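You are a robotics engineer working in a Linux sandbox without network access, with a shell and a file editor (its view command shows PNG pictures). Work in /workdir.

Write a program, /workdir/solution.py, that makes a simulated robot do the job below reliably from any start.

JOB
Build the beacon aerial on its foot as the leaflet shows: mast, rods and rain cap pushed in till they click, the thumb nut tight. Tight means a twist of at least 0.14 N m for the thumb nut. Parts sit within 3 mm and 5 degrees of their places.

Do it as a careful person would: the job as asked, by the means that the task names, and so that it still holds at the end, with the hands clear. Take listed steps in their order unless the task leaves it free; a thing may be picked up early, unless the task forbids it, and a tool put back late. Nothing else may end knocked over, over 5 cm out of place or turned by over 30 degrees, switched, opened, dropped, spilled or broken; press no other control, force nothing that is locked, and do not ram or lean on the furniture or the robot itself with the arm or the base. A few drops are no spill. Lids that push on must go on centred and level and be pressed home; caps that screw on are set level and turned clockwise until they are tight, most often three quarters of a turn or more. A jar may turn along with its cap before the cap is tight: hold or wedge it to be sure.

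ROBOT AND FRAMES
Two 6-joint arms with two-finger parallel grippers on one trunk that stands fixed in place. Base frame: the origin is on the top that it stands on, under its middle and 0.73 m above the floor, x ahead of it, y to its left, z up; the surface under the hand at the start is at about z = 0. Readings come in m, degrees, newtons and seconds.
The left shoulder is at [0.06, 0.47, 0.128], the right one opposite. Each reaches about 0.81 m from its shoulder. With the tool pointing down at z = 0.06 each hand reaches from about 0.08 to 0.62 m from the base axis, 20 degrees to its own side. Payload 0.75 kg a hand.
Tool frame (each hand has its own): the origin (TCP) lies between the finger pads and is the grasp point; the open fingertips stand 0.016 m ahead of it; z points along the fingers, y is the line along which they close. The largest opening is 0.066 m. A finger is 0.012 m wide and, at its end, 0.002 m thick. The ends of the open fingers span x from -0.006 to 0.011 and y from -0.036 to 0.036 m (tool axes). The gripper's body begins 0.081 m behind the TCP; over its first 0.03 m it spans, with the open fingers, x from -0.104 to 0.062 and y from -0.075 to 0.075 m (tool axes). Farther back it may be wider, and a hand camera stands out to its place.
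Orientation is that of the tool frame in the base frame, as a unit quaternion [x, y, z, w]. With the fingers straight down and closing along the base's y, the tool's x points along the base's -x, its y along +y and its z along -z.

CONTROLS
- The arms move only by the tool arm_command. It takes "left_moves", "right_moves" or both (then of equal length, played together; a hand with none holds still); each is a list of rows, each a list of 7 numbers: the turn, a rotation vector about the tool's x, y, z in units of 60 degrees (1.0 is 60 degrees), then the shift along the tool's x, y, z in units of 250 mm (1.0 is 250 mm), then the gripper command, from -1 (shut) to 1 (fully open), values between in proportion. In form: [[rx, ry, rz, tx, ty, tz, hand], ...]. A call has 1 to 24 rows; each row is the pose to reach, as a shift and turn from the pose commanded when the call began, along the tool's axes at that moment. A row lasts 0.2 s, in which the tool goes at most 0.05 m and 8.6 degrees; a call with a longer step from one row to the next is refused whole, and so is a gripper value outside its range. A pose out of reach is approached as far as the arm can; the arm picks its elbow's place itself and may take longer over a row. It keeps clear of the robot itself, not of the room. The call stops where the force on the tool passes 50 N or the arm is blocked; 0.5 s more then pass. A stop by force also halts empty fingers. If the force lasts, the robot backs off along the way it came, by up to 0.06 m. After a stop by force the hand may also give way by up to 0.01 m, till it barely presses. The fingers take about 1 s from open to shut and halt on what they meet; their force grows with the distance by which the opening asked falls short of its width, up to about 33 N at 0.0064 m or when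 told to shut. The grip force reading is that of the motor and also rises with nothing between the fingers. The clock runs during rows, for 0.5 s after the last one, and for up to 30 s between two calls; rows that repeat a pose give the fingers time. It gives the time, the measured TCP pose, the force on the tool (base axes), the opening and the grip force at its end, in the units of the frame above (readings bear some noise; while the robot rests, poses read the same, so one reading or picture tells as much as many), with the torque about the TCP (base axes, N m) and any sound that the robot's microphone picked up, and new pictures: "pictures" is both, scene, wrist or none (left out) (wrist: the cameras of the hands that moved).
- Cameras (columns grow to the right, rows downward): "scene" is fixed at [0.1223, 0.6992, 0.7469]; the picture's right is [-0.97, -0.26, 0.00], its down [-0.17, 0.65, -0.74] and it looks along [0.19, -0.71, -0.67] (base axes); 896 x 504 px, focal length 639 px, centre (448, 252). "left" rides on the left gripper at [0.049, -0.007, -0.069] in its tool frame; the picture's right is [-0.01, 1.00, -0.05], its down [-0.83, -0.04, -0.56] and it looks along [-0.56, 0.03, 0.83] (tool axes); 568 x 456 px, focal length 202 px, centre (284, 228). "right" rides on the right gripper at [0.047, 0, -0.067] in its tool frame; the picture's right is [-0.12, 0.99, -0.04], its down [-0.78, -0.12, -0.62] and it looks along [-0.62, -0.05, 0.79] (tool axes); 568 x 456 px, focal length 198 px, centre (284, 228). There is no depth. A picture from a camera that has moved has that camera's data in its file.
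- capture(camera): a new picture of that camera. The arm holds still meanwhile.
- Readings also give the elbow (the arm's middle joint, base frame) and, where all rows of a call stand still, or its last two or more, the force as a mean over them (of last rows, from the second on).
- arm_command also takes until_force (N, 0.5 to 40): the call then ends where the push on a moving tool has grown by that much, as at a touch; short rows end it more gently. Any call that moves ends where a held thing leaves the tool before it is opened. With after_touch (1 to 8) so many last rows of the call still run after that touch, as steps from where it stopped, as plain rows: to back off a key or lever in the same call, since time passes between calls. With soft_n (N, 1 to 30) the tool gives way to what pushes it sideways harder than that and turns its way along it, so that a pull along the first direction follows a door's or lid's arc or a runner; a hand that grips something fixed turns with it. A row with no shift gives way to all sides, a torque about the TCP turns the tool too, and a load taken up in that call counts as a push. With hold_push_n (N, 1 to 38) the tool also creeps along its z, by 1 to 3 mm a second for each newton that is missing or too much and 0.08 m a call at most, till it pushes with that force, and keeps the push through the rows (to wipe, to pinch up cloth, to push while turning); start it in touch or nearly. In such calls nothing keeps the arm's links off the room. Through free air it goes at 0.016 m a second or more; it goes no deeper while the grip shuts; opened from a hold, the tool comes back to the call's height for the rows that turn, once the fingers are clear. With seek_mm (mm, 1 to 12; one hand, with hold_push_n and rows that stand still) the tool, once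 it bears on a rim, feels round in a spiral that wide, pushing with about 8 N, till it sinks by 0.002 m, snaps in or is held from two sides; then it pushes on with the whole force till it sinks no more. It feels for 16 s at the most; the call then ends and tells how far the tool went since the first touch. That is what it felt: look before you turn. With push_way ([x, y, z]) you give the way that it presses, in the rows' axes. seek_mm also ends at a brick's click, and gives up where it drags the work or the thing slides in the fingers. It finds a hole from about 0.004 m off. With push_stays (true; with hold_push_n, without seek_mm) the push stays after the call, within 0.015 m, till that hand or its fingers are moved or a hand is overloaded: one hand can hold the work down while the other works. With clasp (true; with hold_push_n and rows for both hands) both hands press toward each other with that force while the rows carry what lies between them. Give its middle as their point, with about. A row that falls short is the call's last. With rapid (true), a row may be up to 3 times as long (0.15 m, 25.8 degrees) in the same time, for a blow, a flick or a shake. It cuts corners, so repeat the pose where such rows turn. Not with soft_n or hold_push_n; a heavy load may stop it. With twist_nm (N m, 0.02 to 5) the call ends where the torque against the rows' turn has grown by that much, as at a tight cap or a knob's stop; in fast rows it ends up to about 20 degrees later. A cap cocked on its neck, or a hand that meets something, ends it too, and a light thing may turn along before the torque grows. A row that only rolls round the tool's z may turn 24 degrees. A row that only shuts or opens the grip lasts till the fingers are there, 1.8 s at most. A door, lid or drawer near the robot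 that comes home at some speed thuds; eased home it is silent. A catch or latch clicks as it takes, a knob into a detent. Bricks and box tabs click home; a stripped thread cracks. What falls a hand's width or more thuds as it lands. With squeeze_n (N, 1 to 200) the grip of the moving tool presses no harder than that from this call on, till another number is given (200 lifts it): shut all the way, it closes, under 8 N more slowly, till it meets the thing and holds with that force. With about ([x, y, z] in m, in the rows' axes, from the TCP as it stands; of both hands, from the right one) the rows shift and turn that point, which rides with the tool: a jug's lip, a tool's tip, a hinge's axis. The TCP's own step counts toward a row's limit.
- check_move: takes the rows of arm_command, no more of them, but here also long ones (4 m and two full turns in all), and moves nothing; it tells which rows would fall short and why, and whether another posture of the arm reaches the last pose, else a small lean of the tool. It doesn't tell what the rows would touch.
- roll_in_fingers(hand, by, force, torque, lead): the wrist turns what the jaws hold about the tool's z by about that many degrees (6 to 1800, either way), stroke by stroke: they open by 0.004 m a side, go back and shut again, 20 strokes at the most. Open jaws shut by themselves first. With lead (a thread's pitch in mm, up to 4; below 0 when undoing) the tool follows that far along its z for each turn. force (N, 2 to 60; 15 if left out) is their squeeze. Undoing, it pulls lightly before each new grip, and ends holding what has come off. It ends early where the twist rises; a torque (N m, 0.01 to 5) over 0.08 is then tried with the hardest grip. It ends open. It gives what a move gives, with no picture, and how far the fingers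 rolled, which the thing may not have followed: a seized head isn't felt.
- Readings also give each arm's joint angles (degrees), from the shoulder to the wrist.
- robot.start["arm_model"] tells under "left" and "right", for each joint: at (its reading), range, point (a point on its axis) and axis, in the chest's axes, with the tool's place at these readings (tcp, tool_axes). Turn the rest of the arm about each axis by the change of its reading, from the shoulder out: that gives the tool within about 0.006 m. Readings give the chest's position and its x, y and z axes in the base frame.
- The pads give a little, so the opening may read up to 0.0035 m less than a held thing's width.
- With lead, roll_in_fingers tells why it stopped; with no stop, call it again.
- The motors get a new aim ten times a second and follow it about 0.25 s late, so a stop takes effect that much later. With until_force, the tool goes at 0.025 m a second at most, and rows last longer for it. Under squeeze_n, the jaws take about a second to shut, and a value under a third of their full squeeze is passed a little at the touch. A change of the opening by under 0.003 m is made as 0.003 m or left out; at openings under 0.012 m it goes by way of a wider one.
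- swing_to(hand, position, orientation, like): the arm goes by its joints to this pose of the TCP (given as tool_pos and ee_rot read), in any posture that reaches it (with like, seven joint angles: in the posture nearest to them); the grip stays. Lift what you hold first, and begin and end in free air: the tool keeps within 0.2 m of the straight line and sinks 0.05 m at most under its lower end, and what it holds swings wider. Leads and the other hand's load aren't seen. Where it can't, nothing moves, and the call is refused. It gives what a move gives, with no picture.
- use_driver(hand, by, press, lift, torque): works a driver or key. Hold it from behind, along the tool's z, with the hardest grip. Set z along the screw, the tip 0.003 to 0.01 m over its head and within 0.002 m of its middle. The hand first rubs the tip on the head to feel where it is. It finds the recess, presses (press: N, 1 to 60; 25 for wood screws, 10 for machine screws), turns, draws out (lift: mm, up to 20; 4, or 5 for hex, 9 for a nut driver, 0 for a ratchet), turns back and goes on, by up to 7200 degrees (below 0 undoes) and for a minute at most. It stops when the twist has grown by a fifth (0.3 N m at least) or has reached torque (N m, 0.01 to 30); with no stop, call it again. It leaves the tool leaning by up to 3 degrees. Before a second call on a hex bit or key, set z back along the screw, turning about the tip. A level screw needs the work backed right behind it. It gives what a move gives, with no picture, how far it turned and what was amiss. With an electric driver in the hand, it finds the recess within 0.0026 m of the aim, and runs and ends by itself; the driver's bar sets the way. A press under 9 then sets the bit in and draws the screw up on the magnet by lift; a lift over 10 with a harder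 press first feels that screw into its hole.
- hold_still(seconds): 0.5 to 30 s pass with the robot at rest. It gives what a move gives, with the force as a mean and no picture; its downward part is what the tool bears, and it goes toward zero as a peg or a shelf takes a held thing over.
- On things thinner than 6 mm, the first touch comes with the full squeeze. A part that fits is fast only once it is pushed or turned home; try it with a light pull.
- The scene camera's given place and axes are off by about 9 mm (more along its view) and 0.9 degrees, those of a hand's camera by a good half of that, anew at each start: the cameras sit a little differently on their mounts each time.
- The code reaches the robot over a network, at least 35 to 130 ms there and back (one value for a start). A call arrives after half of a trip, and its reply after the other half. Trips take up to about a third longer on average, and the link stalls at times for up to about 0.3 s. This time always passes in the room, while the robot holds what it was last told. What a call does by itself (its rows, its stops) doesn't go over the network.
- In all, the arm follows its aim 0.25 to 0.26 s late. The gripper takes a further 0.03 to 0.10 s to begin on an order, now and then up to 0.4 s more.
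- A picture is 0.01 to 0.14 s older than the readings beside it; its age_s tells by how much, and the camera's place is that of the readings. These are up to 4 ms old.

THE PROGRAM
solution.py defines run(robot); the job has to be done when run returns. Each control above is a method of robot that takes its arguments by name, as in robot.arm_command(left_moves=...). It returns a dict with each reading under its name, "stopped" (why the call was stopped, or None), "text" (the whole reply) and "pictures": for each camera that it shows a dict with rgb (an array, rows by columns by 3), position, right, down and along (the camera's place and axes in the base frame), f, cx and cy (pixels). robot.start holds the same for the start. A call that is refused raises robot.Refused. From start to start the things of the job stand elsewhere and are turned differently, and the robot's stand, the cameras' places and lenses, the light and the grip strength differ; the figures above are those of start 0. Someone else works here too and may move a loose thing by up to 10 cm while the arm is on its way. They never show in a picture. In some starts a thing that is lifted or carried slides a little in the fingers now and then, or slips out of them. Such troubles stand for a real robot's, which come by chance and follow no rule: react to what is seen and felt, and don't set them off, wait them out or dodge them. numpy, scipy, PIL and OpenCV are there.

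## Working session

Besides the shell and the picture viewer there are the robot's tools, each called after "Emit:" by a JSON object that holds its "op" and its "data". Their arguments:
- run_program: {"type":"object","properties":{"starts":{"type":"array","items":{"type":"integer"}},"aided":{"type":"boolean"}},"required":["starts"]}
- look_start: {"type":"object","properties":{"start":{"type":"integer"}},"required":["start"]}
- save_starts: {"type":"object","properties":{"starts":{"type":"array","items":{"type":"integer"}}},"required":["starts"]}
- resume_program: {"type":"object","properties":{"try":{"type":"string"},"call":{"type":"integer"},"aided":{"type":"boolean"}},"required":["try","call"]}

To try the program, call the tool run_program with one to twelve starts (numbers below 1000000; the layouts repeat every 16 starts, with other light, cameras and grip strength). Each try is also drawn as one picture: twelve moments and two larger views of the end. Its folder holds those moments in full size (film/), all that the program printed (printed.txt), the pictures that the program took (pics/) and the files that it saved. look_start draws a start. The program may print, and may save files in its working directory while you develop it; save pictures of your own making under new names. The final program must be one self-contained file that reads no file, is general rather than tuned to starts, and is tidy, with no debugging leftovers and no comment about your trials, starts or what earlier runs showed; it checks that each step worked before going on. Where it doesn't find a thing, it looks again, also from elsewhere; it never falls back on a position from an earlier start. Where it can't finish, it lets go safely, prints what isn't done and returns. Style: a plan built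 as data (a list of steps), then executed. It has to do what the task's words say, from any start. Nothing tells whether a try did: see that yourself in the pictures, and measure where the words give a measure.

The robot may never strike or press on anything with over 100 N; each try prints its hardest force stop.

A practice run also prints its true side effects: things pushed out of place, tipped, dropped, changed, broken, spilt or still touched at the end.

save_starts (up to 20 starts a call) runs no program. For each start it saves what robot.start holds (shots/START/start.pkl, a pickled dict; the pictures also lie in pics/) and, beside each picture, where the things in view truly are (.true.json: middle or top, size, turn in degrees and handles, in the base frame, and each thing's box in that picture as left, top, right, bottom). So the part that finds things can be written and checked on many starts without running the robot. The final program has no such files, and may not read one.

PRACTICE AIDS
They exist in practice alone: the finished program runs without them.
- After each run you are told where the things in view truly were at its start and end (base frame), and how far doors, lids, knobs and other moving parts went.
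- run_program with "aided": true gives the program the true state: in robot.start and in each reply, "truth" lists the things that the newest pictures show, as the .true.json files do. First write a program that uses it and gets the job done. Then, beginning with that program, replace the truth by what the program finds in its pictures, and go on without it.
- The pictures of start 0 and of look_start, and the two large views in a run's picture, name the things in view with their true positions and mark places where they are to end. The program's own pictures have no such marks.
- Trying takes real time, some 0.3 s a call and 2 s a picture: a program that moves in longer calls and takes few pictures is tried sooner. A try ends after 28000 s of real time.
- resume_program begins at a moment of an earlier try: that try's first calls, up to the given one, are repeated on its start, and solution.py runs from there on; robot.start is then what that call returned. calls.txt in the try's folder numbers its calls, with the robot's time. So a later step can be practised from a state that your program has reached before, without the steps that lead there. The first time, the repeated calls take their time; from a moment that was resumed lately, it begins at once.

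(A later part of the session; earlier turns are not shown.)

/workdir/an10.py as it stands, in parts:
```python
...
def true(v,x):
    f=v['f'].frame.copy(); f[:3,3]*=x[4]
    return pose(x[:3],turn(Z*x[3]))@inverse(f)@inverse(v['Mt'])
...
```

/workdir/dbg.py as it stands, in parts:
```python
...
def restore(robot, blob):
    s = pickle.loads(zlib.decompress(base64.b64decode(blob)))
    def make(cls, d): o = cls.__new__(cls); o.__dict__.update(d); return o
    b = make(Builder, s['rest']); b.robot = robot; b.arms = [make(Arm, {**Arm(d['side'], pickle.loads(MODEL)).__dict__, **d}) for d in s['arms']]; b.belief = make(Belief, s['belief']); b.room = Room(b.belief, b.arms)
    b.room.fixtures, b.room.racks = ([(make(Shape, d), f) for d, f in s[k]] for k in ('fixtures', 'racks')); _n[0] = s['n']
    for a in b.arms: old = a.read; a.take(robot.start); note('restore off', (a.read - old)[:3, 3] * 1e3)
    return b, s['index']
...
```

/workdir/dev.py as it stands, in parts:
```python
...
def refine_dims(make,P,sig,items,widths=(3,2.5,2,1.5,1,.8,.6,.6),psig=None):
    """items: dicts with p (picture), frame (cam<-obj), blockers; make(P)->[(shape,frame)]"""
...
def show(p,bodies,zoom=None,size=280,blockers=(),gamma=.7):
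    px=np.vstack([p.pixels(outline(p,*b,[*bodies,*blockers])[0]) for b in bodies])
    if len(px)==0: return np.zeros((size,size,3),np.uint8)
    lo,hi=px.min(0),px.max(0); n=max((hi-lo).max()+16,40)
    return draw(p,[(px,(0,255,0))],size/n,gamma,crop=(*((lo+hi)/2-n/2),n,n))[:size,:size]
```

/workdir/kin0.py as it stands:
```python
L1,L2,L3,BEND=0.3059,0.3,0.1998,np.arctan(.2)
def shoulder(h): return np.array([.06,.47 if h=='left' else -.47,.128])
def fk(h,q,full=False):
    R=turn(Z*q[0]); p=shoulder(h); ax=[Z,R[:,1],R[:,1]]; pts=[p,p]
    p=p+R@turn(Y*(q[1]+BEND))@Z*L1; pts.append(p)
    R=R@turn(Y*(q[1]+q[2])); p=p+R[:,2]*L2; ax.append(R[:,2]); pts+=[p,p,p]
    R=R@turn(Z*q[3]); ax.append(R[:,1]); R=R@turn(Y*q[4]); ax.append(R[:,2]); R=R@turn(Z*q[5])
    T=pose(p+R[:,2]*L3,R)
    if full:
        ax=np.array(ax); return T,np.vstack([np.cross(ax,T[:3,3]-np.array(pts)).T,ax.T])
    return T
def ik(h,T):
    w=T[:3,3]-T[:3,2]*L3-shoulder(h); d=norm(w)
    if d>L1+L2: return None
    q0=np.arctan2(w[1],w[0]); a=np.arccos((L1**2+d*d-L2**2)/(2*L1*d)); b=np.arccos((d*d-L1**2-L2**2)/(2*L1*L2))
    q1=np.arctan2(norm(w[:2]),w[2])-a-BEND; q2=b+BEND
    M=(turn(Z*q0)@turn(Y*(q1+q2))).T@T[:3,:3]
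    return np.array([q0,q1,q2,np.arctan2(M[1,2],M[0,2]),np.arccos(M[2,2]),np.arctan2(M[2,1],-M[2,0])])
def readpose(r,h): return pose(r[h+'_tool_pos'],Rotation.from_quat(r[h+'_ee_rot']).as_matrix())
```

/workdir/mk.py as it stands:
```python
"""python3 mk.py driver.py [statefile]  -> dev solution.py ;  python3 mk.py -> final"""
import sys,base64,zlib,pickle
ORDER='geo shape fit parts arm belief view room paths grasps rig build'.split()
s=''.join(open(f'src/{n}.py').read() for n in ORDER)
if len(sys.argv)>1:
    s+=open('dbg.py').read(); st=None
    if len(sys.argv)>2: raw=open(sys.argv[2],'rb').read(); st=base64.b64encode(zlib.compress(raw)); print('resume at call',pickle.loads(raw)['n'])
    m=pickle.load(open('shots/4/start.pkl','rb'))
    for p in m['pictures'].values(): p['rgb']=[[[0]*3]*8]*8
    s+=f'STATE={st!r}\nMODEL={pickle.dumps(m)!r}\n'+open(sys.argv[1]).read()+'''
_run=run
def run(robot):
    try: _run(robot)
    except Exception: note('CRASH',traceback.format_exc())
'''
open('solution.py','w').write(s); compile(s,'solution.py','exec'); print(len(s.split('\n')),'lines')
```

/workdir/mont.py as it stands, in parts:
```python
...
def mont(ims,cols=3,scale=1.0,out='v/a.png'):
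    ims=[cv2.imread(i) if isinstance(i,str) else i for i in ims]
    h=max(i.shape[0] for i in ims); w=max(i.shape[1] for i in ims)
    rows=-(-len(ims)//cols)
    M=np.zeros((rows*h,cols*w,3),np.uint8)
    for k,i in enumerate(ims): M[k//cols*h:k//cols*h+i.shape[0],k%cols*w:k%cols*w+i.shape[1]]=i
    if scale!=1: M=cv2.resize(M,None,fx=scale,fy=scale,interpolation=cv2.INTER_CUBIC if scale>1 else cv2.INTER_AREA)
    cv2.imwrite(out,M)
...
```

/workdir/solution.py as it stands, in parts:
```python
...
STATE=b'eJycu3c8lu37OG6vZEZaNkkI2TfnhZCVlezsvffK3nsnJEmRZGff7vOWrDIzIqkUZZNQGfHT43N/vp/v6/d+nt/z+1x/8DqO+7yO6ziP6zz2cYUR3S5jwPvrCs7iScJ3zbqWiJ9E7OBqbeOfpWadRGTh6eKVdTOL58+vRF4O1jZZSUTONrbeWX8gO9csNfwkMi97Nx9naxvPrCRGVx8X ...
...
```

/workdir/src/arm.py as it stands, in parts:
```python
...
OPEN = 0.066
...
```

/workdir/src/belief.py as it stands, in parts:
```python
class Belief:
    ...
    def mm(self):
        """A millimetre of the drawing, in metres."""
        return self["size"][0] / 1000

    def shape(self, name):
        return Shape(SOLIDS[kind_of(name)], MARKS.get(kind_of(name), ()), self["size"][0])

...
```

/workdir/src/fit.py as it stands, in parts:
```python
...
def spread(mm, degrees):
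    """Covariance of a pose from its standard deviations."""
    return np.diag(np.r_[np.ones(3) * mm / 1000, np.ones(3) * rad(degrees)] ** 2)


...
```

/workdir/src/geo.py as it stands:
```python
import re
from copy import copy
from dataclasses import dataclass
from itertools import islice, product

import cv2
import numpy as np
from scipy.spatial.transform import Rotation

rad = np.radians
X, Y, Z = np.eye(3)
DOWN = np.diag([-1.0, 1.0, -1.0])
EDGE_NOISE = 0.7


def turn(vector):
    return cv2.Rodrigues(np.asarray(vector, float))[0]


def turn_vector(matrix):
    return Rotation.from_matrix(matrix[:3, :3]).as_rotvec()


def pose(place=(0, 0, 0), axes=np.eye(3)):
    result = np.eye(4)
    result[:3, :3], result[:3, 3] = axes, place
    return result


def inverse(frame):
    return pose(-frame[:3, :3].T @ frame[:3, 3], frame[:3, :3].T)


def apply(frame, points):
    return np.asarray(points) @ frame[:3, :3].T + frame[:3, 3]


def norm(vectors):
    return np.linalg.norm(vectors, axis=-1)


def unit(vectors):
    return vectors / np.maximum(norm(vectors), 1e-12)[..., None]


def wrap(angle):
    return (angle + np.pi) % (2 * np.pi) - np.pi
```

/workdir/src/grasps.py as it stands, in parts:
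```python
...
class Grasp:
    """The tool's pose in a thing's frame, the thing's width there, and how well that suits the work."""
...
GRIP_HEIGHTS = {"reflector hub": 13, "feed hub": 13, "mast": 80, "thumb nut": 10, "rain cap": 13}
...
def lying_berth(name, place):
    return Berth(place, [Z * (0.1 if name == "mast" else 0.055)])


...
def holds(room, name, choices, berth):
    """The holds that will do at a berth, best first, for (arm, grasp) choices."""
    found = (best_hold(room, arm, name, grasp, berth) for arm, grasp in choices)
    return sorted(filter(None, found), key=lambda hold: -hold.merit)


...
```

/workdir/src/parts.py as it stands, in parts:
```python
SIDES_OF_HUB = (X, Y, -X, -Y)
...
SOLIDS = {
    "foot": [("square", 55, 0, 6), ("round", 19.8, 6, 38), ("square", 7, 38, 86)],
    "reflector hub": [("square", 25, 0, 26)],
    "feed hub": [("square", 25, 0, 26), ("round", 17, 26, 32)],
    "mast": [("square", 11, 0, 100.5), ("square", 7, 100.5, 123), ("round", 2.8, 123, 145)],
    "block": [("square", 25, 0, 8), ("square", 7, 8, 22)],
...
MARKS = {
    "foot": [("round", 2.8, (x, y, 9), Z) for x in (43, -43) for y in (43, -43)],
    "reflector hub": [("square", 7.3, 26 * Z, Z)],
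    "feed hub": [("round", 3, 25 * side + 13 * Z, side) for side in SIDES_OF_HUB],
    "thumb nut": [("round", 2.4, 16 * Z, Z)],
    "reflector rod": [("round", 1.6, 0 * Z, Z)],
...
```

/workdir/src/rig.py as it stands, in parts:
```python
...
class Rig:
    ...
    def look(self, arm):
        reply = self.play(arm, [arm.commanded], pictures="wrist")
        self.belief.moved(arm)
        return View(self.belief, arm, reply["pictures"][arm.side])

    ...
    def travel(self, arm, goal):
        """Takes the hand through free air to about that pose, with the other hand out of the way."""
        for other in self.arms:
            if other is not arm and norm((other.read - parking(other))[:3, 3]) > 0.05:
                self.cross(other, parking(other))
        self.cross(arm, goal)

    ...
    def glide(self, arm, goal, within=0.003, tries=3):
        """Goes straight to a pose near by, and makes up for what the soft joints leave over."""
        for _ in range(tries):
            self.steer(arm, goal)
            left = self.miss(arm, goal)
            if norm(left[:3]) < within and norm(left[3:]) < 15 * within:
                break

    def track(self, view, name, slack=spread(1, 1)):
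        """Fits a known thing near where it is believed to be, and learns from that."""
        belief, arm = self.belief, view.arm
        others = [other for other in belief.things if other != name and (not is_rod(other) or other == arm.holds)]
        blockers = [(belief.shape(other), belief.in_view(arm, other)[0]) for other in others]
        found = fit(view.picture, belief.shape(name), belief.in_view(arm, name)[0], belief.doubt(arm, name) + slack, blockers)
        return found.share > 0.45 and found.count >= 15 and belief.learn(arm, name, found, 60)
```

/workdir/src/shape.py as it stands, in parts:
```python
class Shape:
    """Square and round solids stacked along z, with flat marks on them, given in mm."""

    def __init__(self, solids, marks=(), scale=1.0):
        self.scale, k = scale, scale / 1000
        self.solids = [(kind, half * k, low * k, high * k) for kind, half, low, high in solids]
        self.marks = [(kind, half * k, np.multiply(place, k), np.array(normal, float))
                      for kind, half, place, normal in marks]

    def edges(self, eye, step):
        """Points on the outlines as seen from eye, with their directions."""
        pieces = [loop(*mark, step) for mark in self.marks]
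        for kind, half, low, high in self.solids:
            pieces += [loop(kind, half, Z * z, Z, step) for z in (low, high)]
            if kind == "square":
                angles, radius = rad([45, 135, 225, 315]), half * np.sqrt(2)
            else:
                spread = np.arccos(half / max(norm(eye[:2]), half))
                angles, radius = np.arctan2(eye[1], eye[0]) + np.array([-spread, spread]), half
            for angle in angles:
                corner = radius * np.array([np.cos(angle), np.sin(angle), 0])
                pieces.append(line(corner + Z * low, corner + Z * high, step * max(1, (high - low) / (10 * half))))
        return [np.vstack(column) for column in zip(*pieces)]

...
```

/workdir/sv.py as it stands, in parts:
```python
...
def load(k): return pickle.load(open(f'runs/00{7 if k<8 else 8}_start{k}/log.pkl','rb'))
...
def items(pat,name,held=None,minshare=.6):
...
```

```bash
cd /workdir && grep -v "^right_\|^chest\|^left_elbow" runs/022_start4/log.txt | cut -c1-260 | head -120
```

```text
[395 0s] restore off [-0.1  0.1 -0.2]
[395 0s] restore off [ 0.  -0.2 -0.1]
[396 540s] turn tool [ 0.7  0.4 27.3] [1.1 0.2] roll 149.6 of 150.0 w 23.2 [ 1.3 -4.8 -4.1] [-0.11, 0.13, 0.03] [('feed', 128.0, [0.154, 0.185], 0), ('thum', 17.0, [0.185, 0.2], 0)]
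[398 544s] back tool [ 0.6  2.  27.3] [1.  0.6] roll -149.6 of -150.0 w 40.3 [ 2.1 -3.4  1.2] [0.07, 0.0, -0.02] [('feed', 128.0, [0.154, 0.185], 0), ('thum', 17.0, [0.185, 0.2], 0)]
[400 552s] turn tool [ 0.3  0.  26.2] [1.  0.1] roll 149.6 of 150.0 w 23.2 [ 1.5 -2.2  0.5] [-0.17, 0.11, 0.02] [('feed', 128.0, [0.154, 0.185], 0), ('thum', 79.0, [0.184, 0.199], 0)]
[402 556s] back tool [ 0.7  1.6 26.2] [1.1 0.6] roll -149.6 of -150.0 w 40.3 [ 1.2 -2.4 -0.7] [0.01, -0.06, 0.0] [('feed', 128.0, [0.154, 0.185], 0), ('thum', 79.0, [0.184, 0.199], 0)]
[404 564s] turn tool [-0.3 -0.6 26.3] [0.9 0.1] roll 149.4 of 150.0 w 23.2 [ 0.7 -0.9  0.2] [-0.31, 0.07, 0.03] [('feed', 128.0, [0.154, 0.185], 0), ('thum', 138.0, [0.183, 0.199], 0)]
[406 568s] back tool [ 0.1  3.  26.1] [1.  0.6] roll -149.7 of -150.0 w 40.3 [ 1.1 -0.6 -2. ] [-0.06, 0.03, -0.01] [('feed', 128.0, [0.154, 0.185], 0), ('thum', 138.0, [0.183, 0.199], 0)]
[408 576s] turn tool [-0.8 -0.5 26.2] [0.7 0.1] roll 149.6 of 150.0 w 23.2 [ 0.  -0.8  0.5] [-0.25, -0.04, 0.03] [('feed', 128.0, [0.154, 0.185], 0), ('thum', -162.0, [0.182, 0.198], 0)]
[410 580s] back tool [-0.4  2.2 27.1] [0.9 0.7] roll -149.5 of -150.0 w 40.3 [ 0.6 -1.3 -1.3] [-0.04, 0.02, 0.01] [('feed', 128.0, [0.154, 0.185], 0), ('thum', -162.0, [0.182, 0.198], 0)]
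[412 588s] turn tool [-0.5 -0.6 26.8] [0.8 0.2] roll 149.4 of 150.0 w 23.2 [ 0.  -0.7 -0.9] [-0.2, 0.15, 0.01] [('feed', 128.0, [0.154, 0.185], 0), ('thum', -101.0, [0.181, 0.197], 0)]
[414 593s] back tool [ 0.5  2.8 27. ] [1.  0.7] roll -149.8 of -150.0 w 40.3 [ 0.9 -2.1  0.1] [-0.05, -0.03, 0.05] [('feed', 128.0, [0.154, 0.185], 0), ('thum', -101.0, [0.182, 0.197], 0)]
[416 600s] turn tool [-0.  -0.2 26.5] [0.9 0.1] roll 149.6 of 150.0 w 23.2 [ 0.4 -1.2 -0.3] [-0.32, 0.07, 0.0] [('feed', 128.0, [0.154, 0.185], 0), ('thum', -41.0, [0.181, 0.196], 0)]
[418 605s] back tool [ 0.2  2.3 26.7] [0.9 0.7] roll -149.6 of -150.0 w 40.3 [ 0.5 -0.6  0. ] [-0.06, -0.04, -0.02] [('feed', 128.0, [0.154, 0.185], 0), ('thum', -41.0, [0.181, 0.196], 0)]
[420 612s] turn tool [-0.2 -0.3 26.3] [0.9 0.1] roll 149.4 of 150.0 w 23.2 [-0.7  0.8 -1. ] [-0.28, 0.1, 0.01] [('feed', 128.0, [0.154, 0.185], 0), ('thum', 19.0, [0.18, 0.195], 0)]
[422 617s] back tool [ 0.7  2.4 26.7] [1.1 0.6] roll -149.9 of -150.0 w 40.3 [ 1.2 -3.2  0.5] [-0.09, -0.06, -0.04] [('feed', 128.0, [0.154, 0.185], 0), ('thum', 19.0, [0.18, 0.195], 0)]
[424 620s] TEXT ['stopped in row 5 (left hand): the torque grew by the amount asked; the commanded pose is now the measured one']
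[424 620s] turn tool [ 0.6  3.3 26.6] [1.1 0.7] roll -106.0 of 150.0 w 23.9 [-1.6  1.3  0.8] [0.01, -0.06, -0.16] [('feed', 128.0, [0.154, 0.185], 0), ('thum', -17.0, [0.18, 0.195], 0)]
[424 620s] time_s: 620.3
left_tool_pos: [0.2939, 0.108, 0.206]
left_ee_rot: [-0.409, 0.912, -0.009, 0.015]
left_wrist_force: [-1.6, 1.3, 0.8]
left_torque: [0.01, -0.06, -0.16]
left_width: 0.0239
left_grasp_force: 31.8
left_joint angles: [57.8, 13.1, 0.0, 77.1, -1.4, 88.4, 106.0]
left joints allow a turn about the tool's z of: [280.0, -60.0]
stopped in row 5 (left hand): the torque grew by the amount asked; the commanded pose is now the measured one
[425 622s] still tool [ 0.6  3.4 26.6] [1.2 0.5] roll -106.1 of 150.0 w 23.9 [-0.5  1.9 -0.1] [-0.04, -0.1, -0.13] [('feed', 128.0, [0.154, 0.185], 0), ('thum', -17.0, [0.18, 0.195], 0)]
[426 624s] still tool [ 0.6  3.4 26.6] [1.2 0.5] roll -106.2 of 150.0 w 23.9 [-1.2  2.7 -0.4] [0.0, -0.07, -0.14] [('feed', 128.0, [0.154, 0.185], 0), ('thum', -17.0, [0.18, 0.195], 0)]
[426 624s] time_s: 623.8
left_tool_pos: [0.2939, 0.108, 0.206]
left_ee_rot: [-0.41, 0.912, -0.01, 0.014]
left_wrist_force: [-1.2, 2.7, -0.4]
left_mean force: [-0.58, 1.71, 0.14]
left_torque: [0.0, -0.07, -0.14]
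left_width: 0.0239
left_grasp_force: 32.1
left_joint angles: [57.8, 13.1, 0.0, 77.1, -1.4, 88.4, 106.2]
left joints allow a turn about the tool's z of: [280.0, -60.0]
[427 625s] more tool [ 0.6  3.3 26.6] [1.2 0.6] roll -105.5 of 153.0 w 23.9 [ 1.  -0.9  0.9] [-0.05, 0.07, 0.09] [('feed', 128.0, [0.154, 0.185], 0), ('thum', -17.0, [0.18, 0.195], 0)]
[428 625s] more tool [ 0.6  3.3 26.6] [1.2 0.6] roll -102.5 of 156.0 w 23.9 [ 0.6 -0.1  0. ] [-0.12, 0.02, 0.16] [('feed', 128.0, [0.154, 0.185], 0), ('thum', -20.0, [0.18, 0.195], 0)]
[429 626s] more tool [ 0.7  3.5 26.6] [1.2 0.6] roll -100.6 of 159.0 w 23.9 [ 1.6 -1.8 -0.9] [0.1, 0.13, 0.34] [('feed', 128.0, [0.154, 0.185], 0), ('thum', -22.0, [0.18, 0.195], 0)]
[430 627s] more tool [ 0.7  4.  26.6] [1.3 0.7] roll -97.5 of 162.0 w 23.9 [ 0.   0.6 -1.3] [0.0, 0.07, 0.32] [('feed', 128.0, [0.154, 0.185], 0), ('thum', -22.0, [0.18, 0.195], 0)]
[431 628s] more tool [ 0.6  4.4 26.6] [1.4 0.7] roll -94.1 of 165.0 w 23.9 [ 1.6 -2.   0.6] [0.05, 0.06, 0.3] [('feed', 128.0, [0.154, 0.185], 0), ('thum', -21.0, [0.18, 0.195], 0)]
[432 628s] more tool [ 1.   5.3 26.6] [1.4 0.6] roll -90.5 of 168.0 w 23.9 [ 2.1 -1.4 -0.3] [0.08, 0.05, 0.28] [('feed', 128.0, [0.154, 0.185], 0), ('thum', -21.0, [0.18, 0.195], 0)]
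[433 629s] more tool [ 1.2  5.6 26.6] [1.5 0.7] roll -87.6 of 171.0 w 23.9 [ 3.  -3.   0.1] [0.03, 0.08, 0.2] [('feed', 128.0, [0.154, 0.185], 0), ('thum', -21.0, [0.18, 0.195], 0)]
[434 630s] more tool [ 1.6  5.7 26.4] [1.6 0.8] roll -84.4 of 174.0 w 23.6 [ 2.7 -3.1  1. ] [0.03, 0.12, 0.09] [('feed', 128.0, [0.154, 0.185], 0), ('thum', -21.0, [0.18, 0.195], 0)]
[436 633s] open tool [ 0.2  4.5 26.5] [1.1 0.6] roll -83.2 of 174.0 w 39.7 [-0.5  1.2 -0.9] [-0.04, -0.07, 0.02] [('feed', 128.0, [0.154, 0.185], 0), ('thum', -21.0, [0.18, 0.195], 0)]
```

```bash
cd /workdir
cat dev.py; cat sv.py; nproc; free -g | head -2; python3 - <<'E'
import json,glob
for k in (0,4):
    f=sorted(glob.glob(f'/workdir/shots/{k}/pics/*scene.true.json')+glob.glob(f'/workdir/shots/{k}/*scene.true.json'))
    d=json.load(open(f[0])); 
    for t in (d if isinstance(d,list) else d.get('things',d)): print({a:b for a,b in t.items() if a in('name','size','foot_top_z')})
E
```

```text
import os
os.environ['OMP_NUM_THREADS']='1'
exec(open('src/geo.py').read()+open('src/shape.py').read()+open('src/fit.py').read()+''.join(open(f'src/{n}.py').read() for n in('parts','arm','belief','view','room','paths','grasps'))+open('kin0.py').read())
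import pickle,sys,json,glob
from mont import mont
from scipy.optimize import least_squares
np.set_printoptions(precision=2,suppress=True,linewidth=200)
def match(pic,px,nr,reach,sig):
    off,st=pic.crossings(px,nr,reach)
    w=np.where(st>1.5,st/(st+6),0); sc=w*np.exp(-.5*(off/sig)**2); k=sc.argmax(1); i=np.arange(len(k))
    return off[i,k],w[i,k]
def dp(d): return pose(d[:3],turn(d[3:6]))
def draw(pic,sets,zoom=2,gamma=.7,crop=None):
    im=cv2.resize((255*(np.clip(pic.rgb[:,:,::-1],0,255)/255)**gamma).astype(np.uint8),None,fx=zoom,fy=zoom,interpolation=cv2.INTER_CUBIC)
    for px,col in sets:
        for p in px:
            if abs(p).max()<3000: cv2.circle(im,tuple(np.rint((p+.5)*zoom-.5).astype(int).tolist()),1 if zoom>1.6 else 0,col,-1)
    if crop is not None:
        x,y,w,h=[int(c*zoom) for c in crop]; x=max(x,0);y=max(y,0); im=im[y:y+h,x:x+w]
    return im
def refine_dims(make,P,sig,items,widths=(3,2.5,2,1.5,1,.8,.6,.6),psig=None):
    """items: dicts with p (picture), frame (cam<-obj), blockers; make(P)->[(shape,frame)]"""
    P=np.array(P,float);P0=P.copy()
    for width in widths:
        H=np.diag(1/np.array(sig,float)**2); g=H@(P0-P); back=[]; sh=[]
        for it in items:
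            p,fr=it['p'],it['frame']
            def pts(P):
                o=[]
                for (s,at),(_,at0) in zip(make(P),B0):
                    a,d=s.edges(inverse(fr@at)[:3,3],max(norm((fr@at0)[:3,3]),.07)*2.03/p.focal); o.append((apply(fr@at,a),d@(fr@at)[:3,:3].T))
                return [np.vstack(c) for c in zip(*o)]
            B0=make(P); a,d=pts(P); v=visible(p,a,[(s,fr@at) for s,at in B0]+list(it.get('blockers',())))&(norm(np.cross(unit(a),d))>.15)
            if v.sum()<10: continue
            px=p.pixels(a[v]); nr=p.normals(a[v],d[v]); Jp=np.einsum('ni,nij->nj',nr,pixel_rates(p,a[v],fr))
            Jd=np.zeros((v.sum(),len(P)))
            for k in range(len(P)):
                b=pts(P+np.eye(len(P))[k]*1e-5)[0]
                if len(b)==len(a): Jd[:,k]=((p.pixels(b[v])-px)*nr).sum(1)/1e-5
            off,st=p.crossings(px,nr,7); w=np.where(st>1.5,st/(st+6),0)/(1+(off/width)**2)**2; k=w.argmax(1); i=np.arange(len(k)); o,w=off[i,k],w[i,k]/.5
            A=np.linalg.inv((Jp.T*w)@Jp+np.linalg.inv(psig if psig is not None else spread(5,3))); B=(Jp.T*w)@Jd; e=(Jp.T*w)@o
            H+=(Jd.T*w)@Jd-B.T@A@B; g+=(Jd.T*w)@o-B.T@A@e; back.append((it,A,B,e)); sh.append(((abs(o)<.8)&(st[i,k]>2.5)).mean())
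        d=np.linalg.solve(H,g); P+=d
        for it,A,B,e in back: it['frame']=it['frame']@nudge(A@(e-B@d))
    print(P,'share %.2f'%np.mean(sh),'\n  sd',np.sqrt(np.diag(np.linalg.inv(H))))
    return P
def show(p,bodies,zoom=None,size=280,blockers=(),gamma=.7):
    px=np.vstack([p.pixels(outline(p,*b,[*bodies,*blockers])[0]) for b in bodies])
    if len(px)==0: return np.zeros((size,size,3),np.uint8)
    lo,hi=px.min(0),px.max(0); n=max((hi-lo).max()+16,40)
    return draw(p,[(px,(0,255,0))],size/n,gamma,crop=(*((lo+hi)/2-n/2),n,n))[:size,:size]
exec(open('dev.py').read())
from lay import FOOT
SC=[.985,.995,.983,.935,.964,.985,.958,.935,.958,.946,.973,.952,.997,.954,.964,.935]
def load(k): return pickle.load(open(f'runs/00{7 if k<8 else 8}_start{k}/log.pkl','rb'))
def truths(replies):
    out=[]
    for r in replies:
        for t in r['truth']:
            if not any(o['name']==t['name'] and norm(np.subtract(o['centre'],t['centre']))<.01 for o in out): out.append(t)
    return out
def true_poses(L):
    z0=np.median([t['foot_top_z'][0] for t in L if 'hub' in t['name'] or 'rack' in t['name'] or 'cap' in t['name'] or 'nut' in t['name']]); P={}; n={}
    for t in L:
        name={'aerial mast':'mast','mast block':'block'}.get(t['name'],t['name']); c=np.array(t['centre'])-Z*z0
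        if name.endswith('rod'):
            n[name]=n.get(name,0)+1; a=rad(t['yaw']+90); el=rad(90-t['tilt']); R=turn(Z*a)@turn(Y*(np.pi/2-abs(el))); P[f'{name} {n[name]}']=pose(c-R[:,2]*t['size'][2]/2,R)
        else: P[name]=pose((*c[:2],t['foot_top_z'][0]-z0 if name=='mast' else 0),turn(Z*rad(t['yaw'])))
    return P,z0
def survey(k):
    start,log=load(k); arms={s:Arm(s,start) for s in('left','right')}; B=Belief(arms.values()); V=[]
    for s,arm in arms.items():
        arm.mount=inverse(fit(Picture(start['pictures'][s]),Fingers(arm.width),inverse(arm.mount),carried(spread(4,.33),arm.mount)).frame); V.append(View(B,arm,start['pictures'][s]))
    for r in log:
        arm=arms[r['side']]; arm.take(r); V.append(View(B,arm,r['pictures'][arm.side]))
    return B,V,true_poses(truths([start]+log))[0]
def items(pat,name,held=None,minshare=.6):
    out=[]
    for f in sorted(glob.glob(pat)):
        r=pickle.load(open(f,'rb'))
        for n,ft in r['fits'].items():
            if kind_of(n)==name and ft['share']>minshare and (held is None or (r['holds']==n)==held):
                p=Picture(r['data']); Fingers(r['width']).cover(p,inverse(r['mount'])); bl=[]
                for so,fr in ft['blockers']: sh=Shape([]); sh.solids=so; bl.append((sh,fr))
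                out.append(dict(p=p,frame=ft['frame'].copy(),f=f,frame0=ft['frame'].copy(),cam=r['camera'],blockers=bl,mount=r['mount'],size=ft['size'],r=r,name=n))
    return out
2
               total        used        free      shared  buff/cache   available
Mem:               3           0           3           0           0           3
{'name': 'reflector hub', 'size': [0.049, 0.049, 0.026], 'foot_top_z': [0.0, 0.025]}
{'name': 'feed hub', 'size': [0.049, 0.049, 0.032], 'foot_top_z': [0.0, 0.031]}
{'name': 'aerial mast', 'size': [0.022, 0.022, 0.143], 'foot_top_z': [0.007, 0.151]}
{'name': 'reflector rod', 'size': [0.013, 0.013, 0.175], 'foot_top_z': [0.017, 0.03]}
{'name': 'reflector rod', 'size': [0.013, 0.013, 0.175], 'foot_top_z': [0.017, 0.03]}
{'name': 'reflector rod', 'size': [0.013, 0.013, 0.175], 'foot_top_z': [0.017, 0.03]}
{'name': 'reflector rod', 'size': [0.013, 0.013, 0.175], 'foot_top_z': [0.017, 0.03]}
{'name': 'dipole rod', 'size': [0.013, 0.013, 0.155], 'foot_top_z': [0.017, 0.03]}
{'name': 'dipole rod', 'size': [0.013, 0.013, 0.155], 'foot_top_z': [0.017, 0.03]}
{'name': 'dipole rod', 'size': [0.013, 0.013, 0.155], 'foot_top_z': [0.017, 0.03]}
{'name': 'dipole rod', 'size': [0.013, 0.013, 0.155], 'foot_top_z': [0.017, 0.03]}
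{'name': 'thumb nut', 'size': [0.026, 0.026, 0.016], 'foot_top_z': [0.0, 0.015]}
{'name': 'rain cap', 'size': [0.042, 0.042, 0.031], 'foot_top_z': [0.0, 0.03]}
{'name': 'mast block', 'size': [0.049, 0.049, 0.022], 'foot_top_z': [0.0, 0.021]}
{'name': 'reflector rod rack', 'size': [0.158, 0.099, 0.025], 'foot_top_z': [0.0, 0.024]}
{'name': 'dipole rod rack', 'size': [0.158, 0.099, 0.025], 'foot_top_z': [0.0, 0.024]}
{'name': 'reflector hub', 'size': [0.048, 0.048, 0.025], 'foot_top_z': [-0.006, 0.019]}
{'name': 'feed hub', 'size': [0.048, 0.048, 0.031], 'foot_top_z': [-0.006, 0.025]}
{'name': 'aerial mast', 'size': [0.021, 0.021, 0.14], 'foot_top_z': [0.002, 0.142]}
{'name': 'reflector rod', 'size': [0.012, 0.012, 0.171], 'foot_top_z': [0.011, 0.023]}
{'name': 'reflector rod', 'size': [0.012, 0.012, 0.171], 'foot_top_z': [0.011, 0.023]}
{'name': 'reflector rod', 'size': [0.012, 0.012, 0.171], 'foot_top_z': [0.011, 0.023]}
{'name': 'reflector rod', 'size': [0.012, 0.012, 0.171], 'foot_top_z': [0.011, 0.023]}
{'name': 'dipole rod', 'size': [0.012, 0.012, 0.152], 'foot_top_z': [0.011, 0.023]}
{'name': 'dipole rod', 'size': [0.012, 0.012, 0.152], 'foot_top_z': [0.011, 0.023]}
{'name': 'dipole rod', 'size': [0.012, 0.012, 0.152], 'foot_top_z': [0.011, 0.023]}
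{'name': 'dipole rod', 'size': [0.012, 0.012, 0.152], 'foot_top_z': [0.011, 0.023]}
{'name': 'thumb nut', 'size': [0.025, 0.025, 0.015], 'foot_top_z': [-0.006, 0.009]}
{'name': 'rain cap', 'size': [0.041, 0.041, 0.03], 'foot_top_z': [-0.006, 0.024]}
{'name': 'reflector rod rack', 'size': [0.154, 0.097, 0.024], 'foot_top_z': [-0.006, 0.018]}
{'name': 'mast block', 'size': [0.048, 0.048, 0.021], 'foot_top_z': [-0.006, 0.015]}
{'name': 'dipole rod rack', 'size': [0.154, 0.097, 0.024], 'foot_top_z': [-0.006, 0.018]}
```

```bash
cd /workdir && cat > d2.py <<'E'
def run(robot):
    b,i0=restore(robot,STATE)
    for name in ('thumb nut','feed hub','rain cap'):
        for lean in (10,30,48):
            g=Grasp(pose((GRIP_HEIGHTS[name]+(12 if name!='feed hub' else 30))*.001*Z, DOWN@turn(-Y*rad(lean)))@pose((-0.012,0,-0.015)),.05,0)
            for h in holds(b.room,name,[(a,g) for a in b.arms],lying_berth(name,b.belief[name]))[:1]:
                arm=h.arm; arm.opening=OPEN; t=b.belief[name]@h.spin@g.tool
                b.travel(arm,pose(.03*Z)@t); b.track(b.look(arm),name,spread(3,3))
                b.glide(arm,b.belief[name]@h.spin@g.tool); b.track(b.look(arm),name,spread(2,2))
E
python3 mk.py d2.py runs/019_start4/state7.pkl
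```

```text
resume at call 363
1333 lines
```

Emit:
{"op": "resume_program", "data": {"try": "019_start4", "call": 363, "aided": true}}

```text
start 4: the program ran to its end; ended at 566 s after 37 calls; force stops 0; side effects: the hand isn't clear of ba cap; picture: runs/023_start4/film.png
truly, at the start (base frame, m): reflector hub middle [0.179, 0.117, 0.006], turned 131.0 degrees; feed hub middle [0.426, -0.083, 0.009], turned -119.0 degrees; aerial mast middle [0.332, -0.073, 0.072], turned -75.0 degrees; reflector rod middle [0.374, 0.352, 0.017], turned -128.0 degrees; reflector rod middle [0.35, 0.321, 0.017], turned -128.0 degrees; reflector rod middle [0.326, 0.291, 0.017], turned -128.0 degrees; reflector rod middle [0.302, 0.261, 0.017], turned -128.0 degrees; dipole rod middle [0.196, -0.165, 0.017], turned -77.0 degrees; dipole rod middle [0.204, -0.203, 0.017], turned -77.0 degrees; dipole rod middle [0.213, -0.241, 0.017], turned -77.0 degrees; dipole rod middle [0.221, -0.279, 0.017], turned -77.0 degrees; thumb nut middle [0.382, 0.084, 0.002], turned -124.0 degrees; rain cap middle [0.236, -0.088, 0.009], turned 66.0 degrees; reflector rod rack middle [0.347, 0.299, 0.006], turned -128.0 degrees; mast block middle [0.332, -0.073, 0.004], turned -84.0 degrees; dipole rod rack middle [0.229, -0.217, 0.006], turned -77.0 degrees
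truly, at the end (base frame, m): reflector hub middle [0.29, 0.106, 0.045], turned 130.0 degrees; feed hub middle [0.29, 0.105, 0.17], turned 128.0 degrees; aerial mast middle [0.29, 0.106, 0.128], turned -52.0 degrees; reflector rod middle [0.368, 0.17, 0.042], turned -50.0 degrees; reflector rod middle [0.213, 0.042, 0.042], turned 130.0 degrees; reflector rod middle [0.353, 0.03, 0.045], turned -140.0 degrees; reflector rod middle [0.228, 0.181, 0.045], turned 40.0 degrees; dipole rod middle [0.196, -0.165, 0.017], turned -77.0 degrees; dipole rod middle [0.204, -0.203, 0.017], turned -77.0 degrees; dipole rod middle [0.213, -0.241, 0.017], turned -77.0 degrees; dipole rod middle [0.221, -0.279, 0.017], turned -77.0 degrees; thumb nut middle [0.382, 0.084, 0.002], turned -124.0 degrees; rain cap middle [0.236, -0.088, 0.009], turned 66.0 degrees; mast block middle [0.328, -0.068, 0.004], turned -80.0 degrees; dipole rod rack middle [0.229, -0.217, 0.006], turned -77.0 degrees; reflector rod rack middle [0.346, 0.299, 0.006], turned -128.0 degrees
```

```bash
cd /workdir && cut -c1-200 runs/023_start4/log.txt | head -50; cat > an30.py <<'E'
exec(open('sv.py').read())
ims=[]
for n in ('thumb nut','feed hub','rain cap'):
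    for it in items('runs/023_start4/v*.pkl',n,None,.3)[1::2]:
        s=Shape(SOLIDS[n],MARKS.get(n,()),.963); ims.append(show(it['p'],[(s,it['frame'])],size=400,blockers=it['blockers']))
mont(ims,3)
E
rm -f v/a.png; python3 an30.py
```

```text
[363 0s] restore off [ 0.  -0.1  0.1]
[363 0s] restore off [ 0.  -0.2 -0.1]
[366 502s]   track thumb nut ok 0.92/70 [ 1.   0.6 -1.2] [ 2.5 -1.8 -0. ] s 0.962
[368 504s]   track thumb nut ok 0.84/89 [-0.7 -0.6 -1.2] [-0.8  0.4 -0. ] s 0.962
[370 510s]   track thumb nut ok 0.84/73 [-0.4 -0.3 -1.1] [-0.   0.6 -0. ] s 0.962
[372 513s]   track thumb nut ok 0.79/100 [-0.1 -0.2  0.2] [ 1.1  0.3 -0. ] s 0.962
[375 520s]   track feed hub ok 0.76/162 [0.1 0.3 1.3] [ 0.1 -0.1  0.1] s 0.962
[377 522s]   track feed hub ok 0.78/204 [0.1 0.  0.1] [ 0.2  0.2 -0. ] s 0.962
[379 525s]   track feed hub ok 0.70/157 [ 0.3 -0.1 -0.3] [-0.3  0.  -0. ] s 0.962
[381 528s]   track feed hub ok 0.78/206 [ 0.3 -0.3 -0.2] [-0.2 -0.3 -0. ] s 0.962
[385 539s]   track feed hub ok 0.65/103 [-0.  -0.6  0.4] [0.7 0.3 0. ] s 0.962
[387 542s]   track feed hub ok 0.81/201 [-0.1  0.3 -0.3] [0.4 0.1 0.1] s 0.962
[389 547s]   track rain cap ok 0.87/79 [ 0.2  0.2 -3.8] [ 0.7 -1.2  0. ] s 0.962
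[391 549s]   track rain cap ok 0.73/93 [-0.1  0.6 -0.2] [ 0.3 -0.2  0. ] s 0.962
[393 554s]   track rain cap ok 0.71/72 [-0.3  0.1 -1.1] [0.8 1.2 0. ] s 0.962
[395 556s]   track rain cap ok 0.68/94 [-0.1  0.3  0.7] [ 0.7  0.9 -0. ] s 0.962
[398 564s]   track rain cap ok 0.70/81 [0.7 1.  0.4] [-0.1 -1.   0. ] s 0.962
[400 566s]   track rain cap ok 0.57/82 [-0.6  0.2  0.5] [-0.3 -0.3  0. ] s 0.962
```

View /workdir/v/a.png

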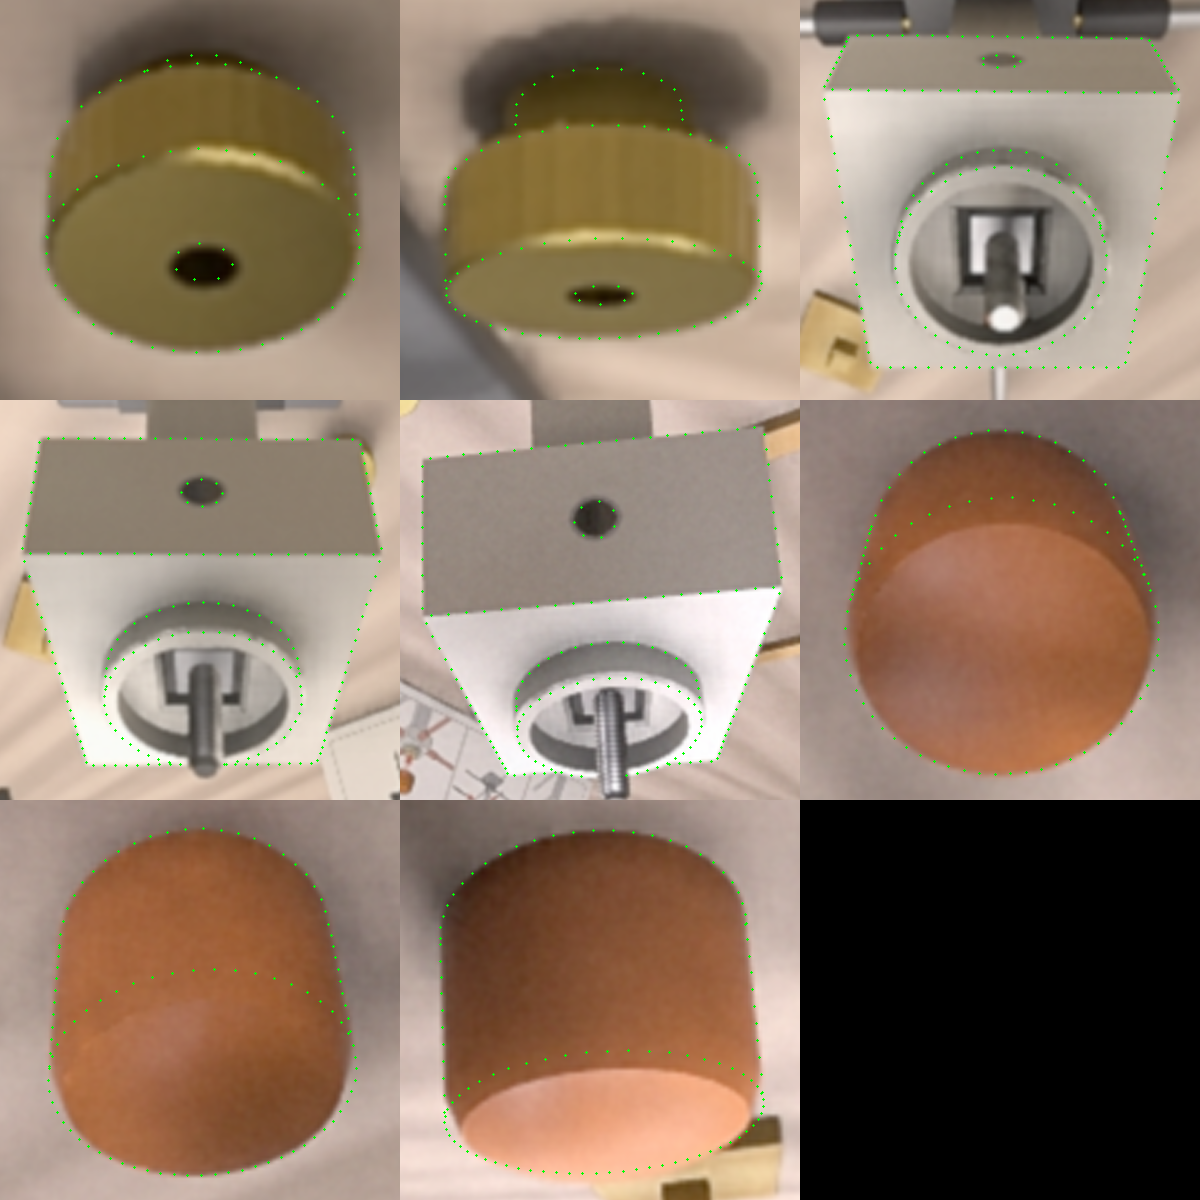

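```bash
cd /workdir && python3 - <<'E'
import re
s=open('src/shape.py').read()
s=s.replace('''    """Square and round solids stacked along z, with flat marks on them, given in mm."""

    def __init__(self, solids, marks=(), scale=1.0):
        self.scale, k = scale, scale / 1000
''','''    """Square and round solids stacked along z, with flat marks on them, given in mm. No edge shows at blunt heights."""

    def __init__(self, solids, marks=(), scale=1.0, blunt=()):
        self.scale, k = scale, scale / 1000
        self.blunt = [height * k for height in blunt]
''').replace("for z in (low, high)]\n            if kind","for z in (low, high) if z not in self.blunt]\n            if kind")
open('src/shape.py','w').write(s)
E
cat > an31.py <<'E'
exec(open('sv.py').read())
S=.963; ims=[]
def go(n,make,P,sig,pat='runs/023_start4/v*.pkl'):
    its=items(pat,n,None,.3); print(n,len(its)); P=refine_dims(lambda P:[(make(P),np.eye(4))],P,sig,its)
    for it in its[1::2][-3:]: ims.append(show(it['p'],[(make(P),it['frame'])],size=330,blockers=it['blockers']))
    print(np.array([np.r_[(it['cam']@it['frame'])[:3,3]*1e3,(it['cam']@it['frame'])[:2,2]*57.3] for it in its]))
go('thumb nut',lambda P:Shape([("round",P[0],0,P[1]),("round",13,P[1],P[3])],[("round",P[2],P[3]*Z,Z)],S),[8.5,7.5,2.6,16],[1,1,.5,.3])
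go('rain cap',lambda P:Shape([("round",21,0,P[0]),("round",P[1],P[0],P[2])],[],S,[P[0]]),[25,19.4,29],[.01,1,1])
go('feed hub',lambda P:Shape([("square",25,0,26),("round",P[0],26,P[1])],[("round",P[2],P[1]*Z,Z)]+[("round",P[3],25*side+P[4]*Z,side) for side in SIDES_OF_HUB],S),[17,32,14.5,3,13],[1,.5,1,.5,.5])
mont(ims,4)
E
rm -f v/a.png; python3 an31.py
```

```text
thumb nut 4
[ 7.79  7.36  2.79 15.83] share 0.89 
  sd [0.14 0.17 0.08 0.16]
[[381.35  83.09  -0.07  -1.93  -2.4 ]
 [380.11  81.68  -0.7    0.48   0.86]
 [380.15  82.06  -0.56   0.76  -0.09]
 [381.14  82.61   0.16  -0.22  -1.06]]
rain cap 6
[25.   19.07 27.21] share 0.93 
  sd [0.01 0.05 0.1 ]
[[234.57 -88.14   1.41  -0.39   0.45]
 [234.05 -88.3    1.4    0.18   0.22]
 [234.55 -88.33   1.    -0.11   0.49]
 [234.61 -88.26   0.32  -0.2    0.44]
 [234.43 -88.06   0.3   -0.47   0.38]
 [234.37 -88.06   0.22  -0.74   0.33]]
feed hub 6
[17.47 31.94 14.79  3.06 12.45] share 0.88 
  sd [0.02 0.04 0.02 0.06 0.09]
[[288.93 105.29 160.46  -0.19   0.15]
 [288.93 105.21 160.24  -0.13   0.21]
 [288.95 105.06 160.14   0.02   0.39]
 [288.97 104.94 160.19  -0.07   0.58]
 [289.01 105.18 160.28  -0.41   0.04]
 [289.06 105.15 160.18  -0.44   0.2 ]]
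```

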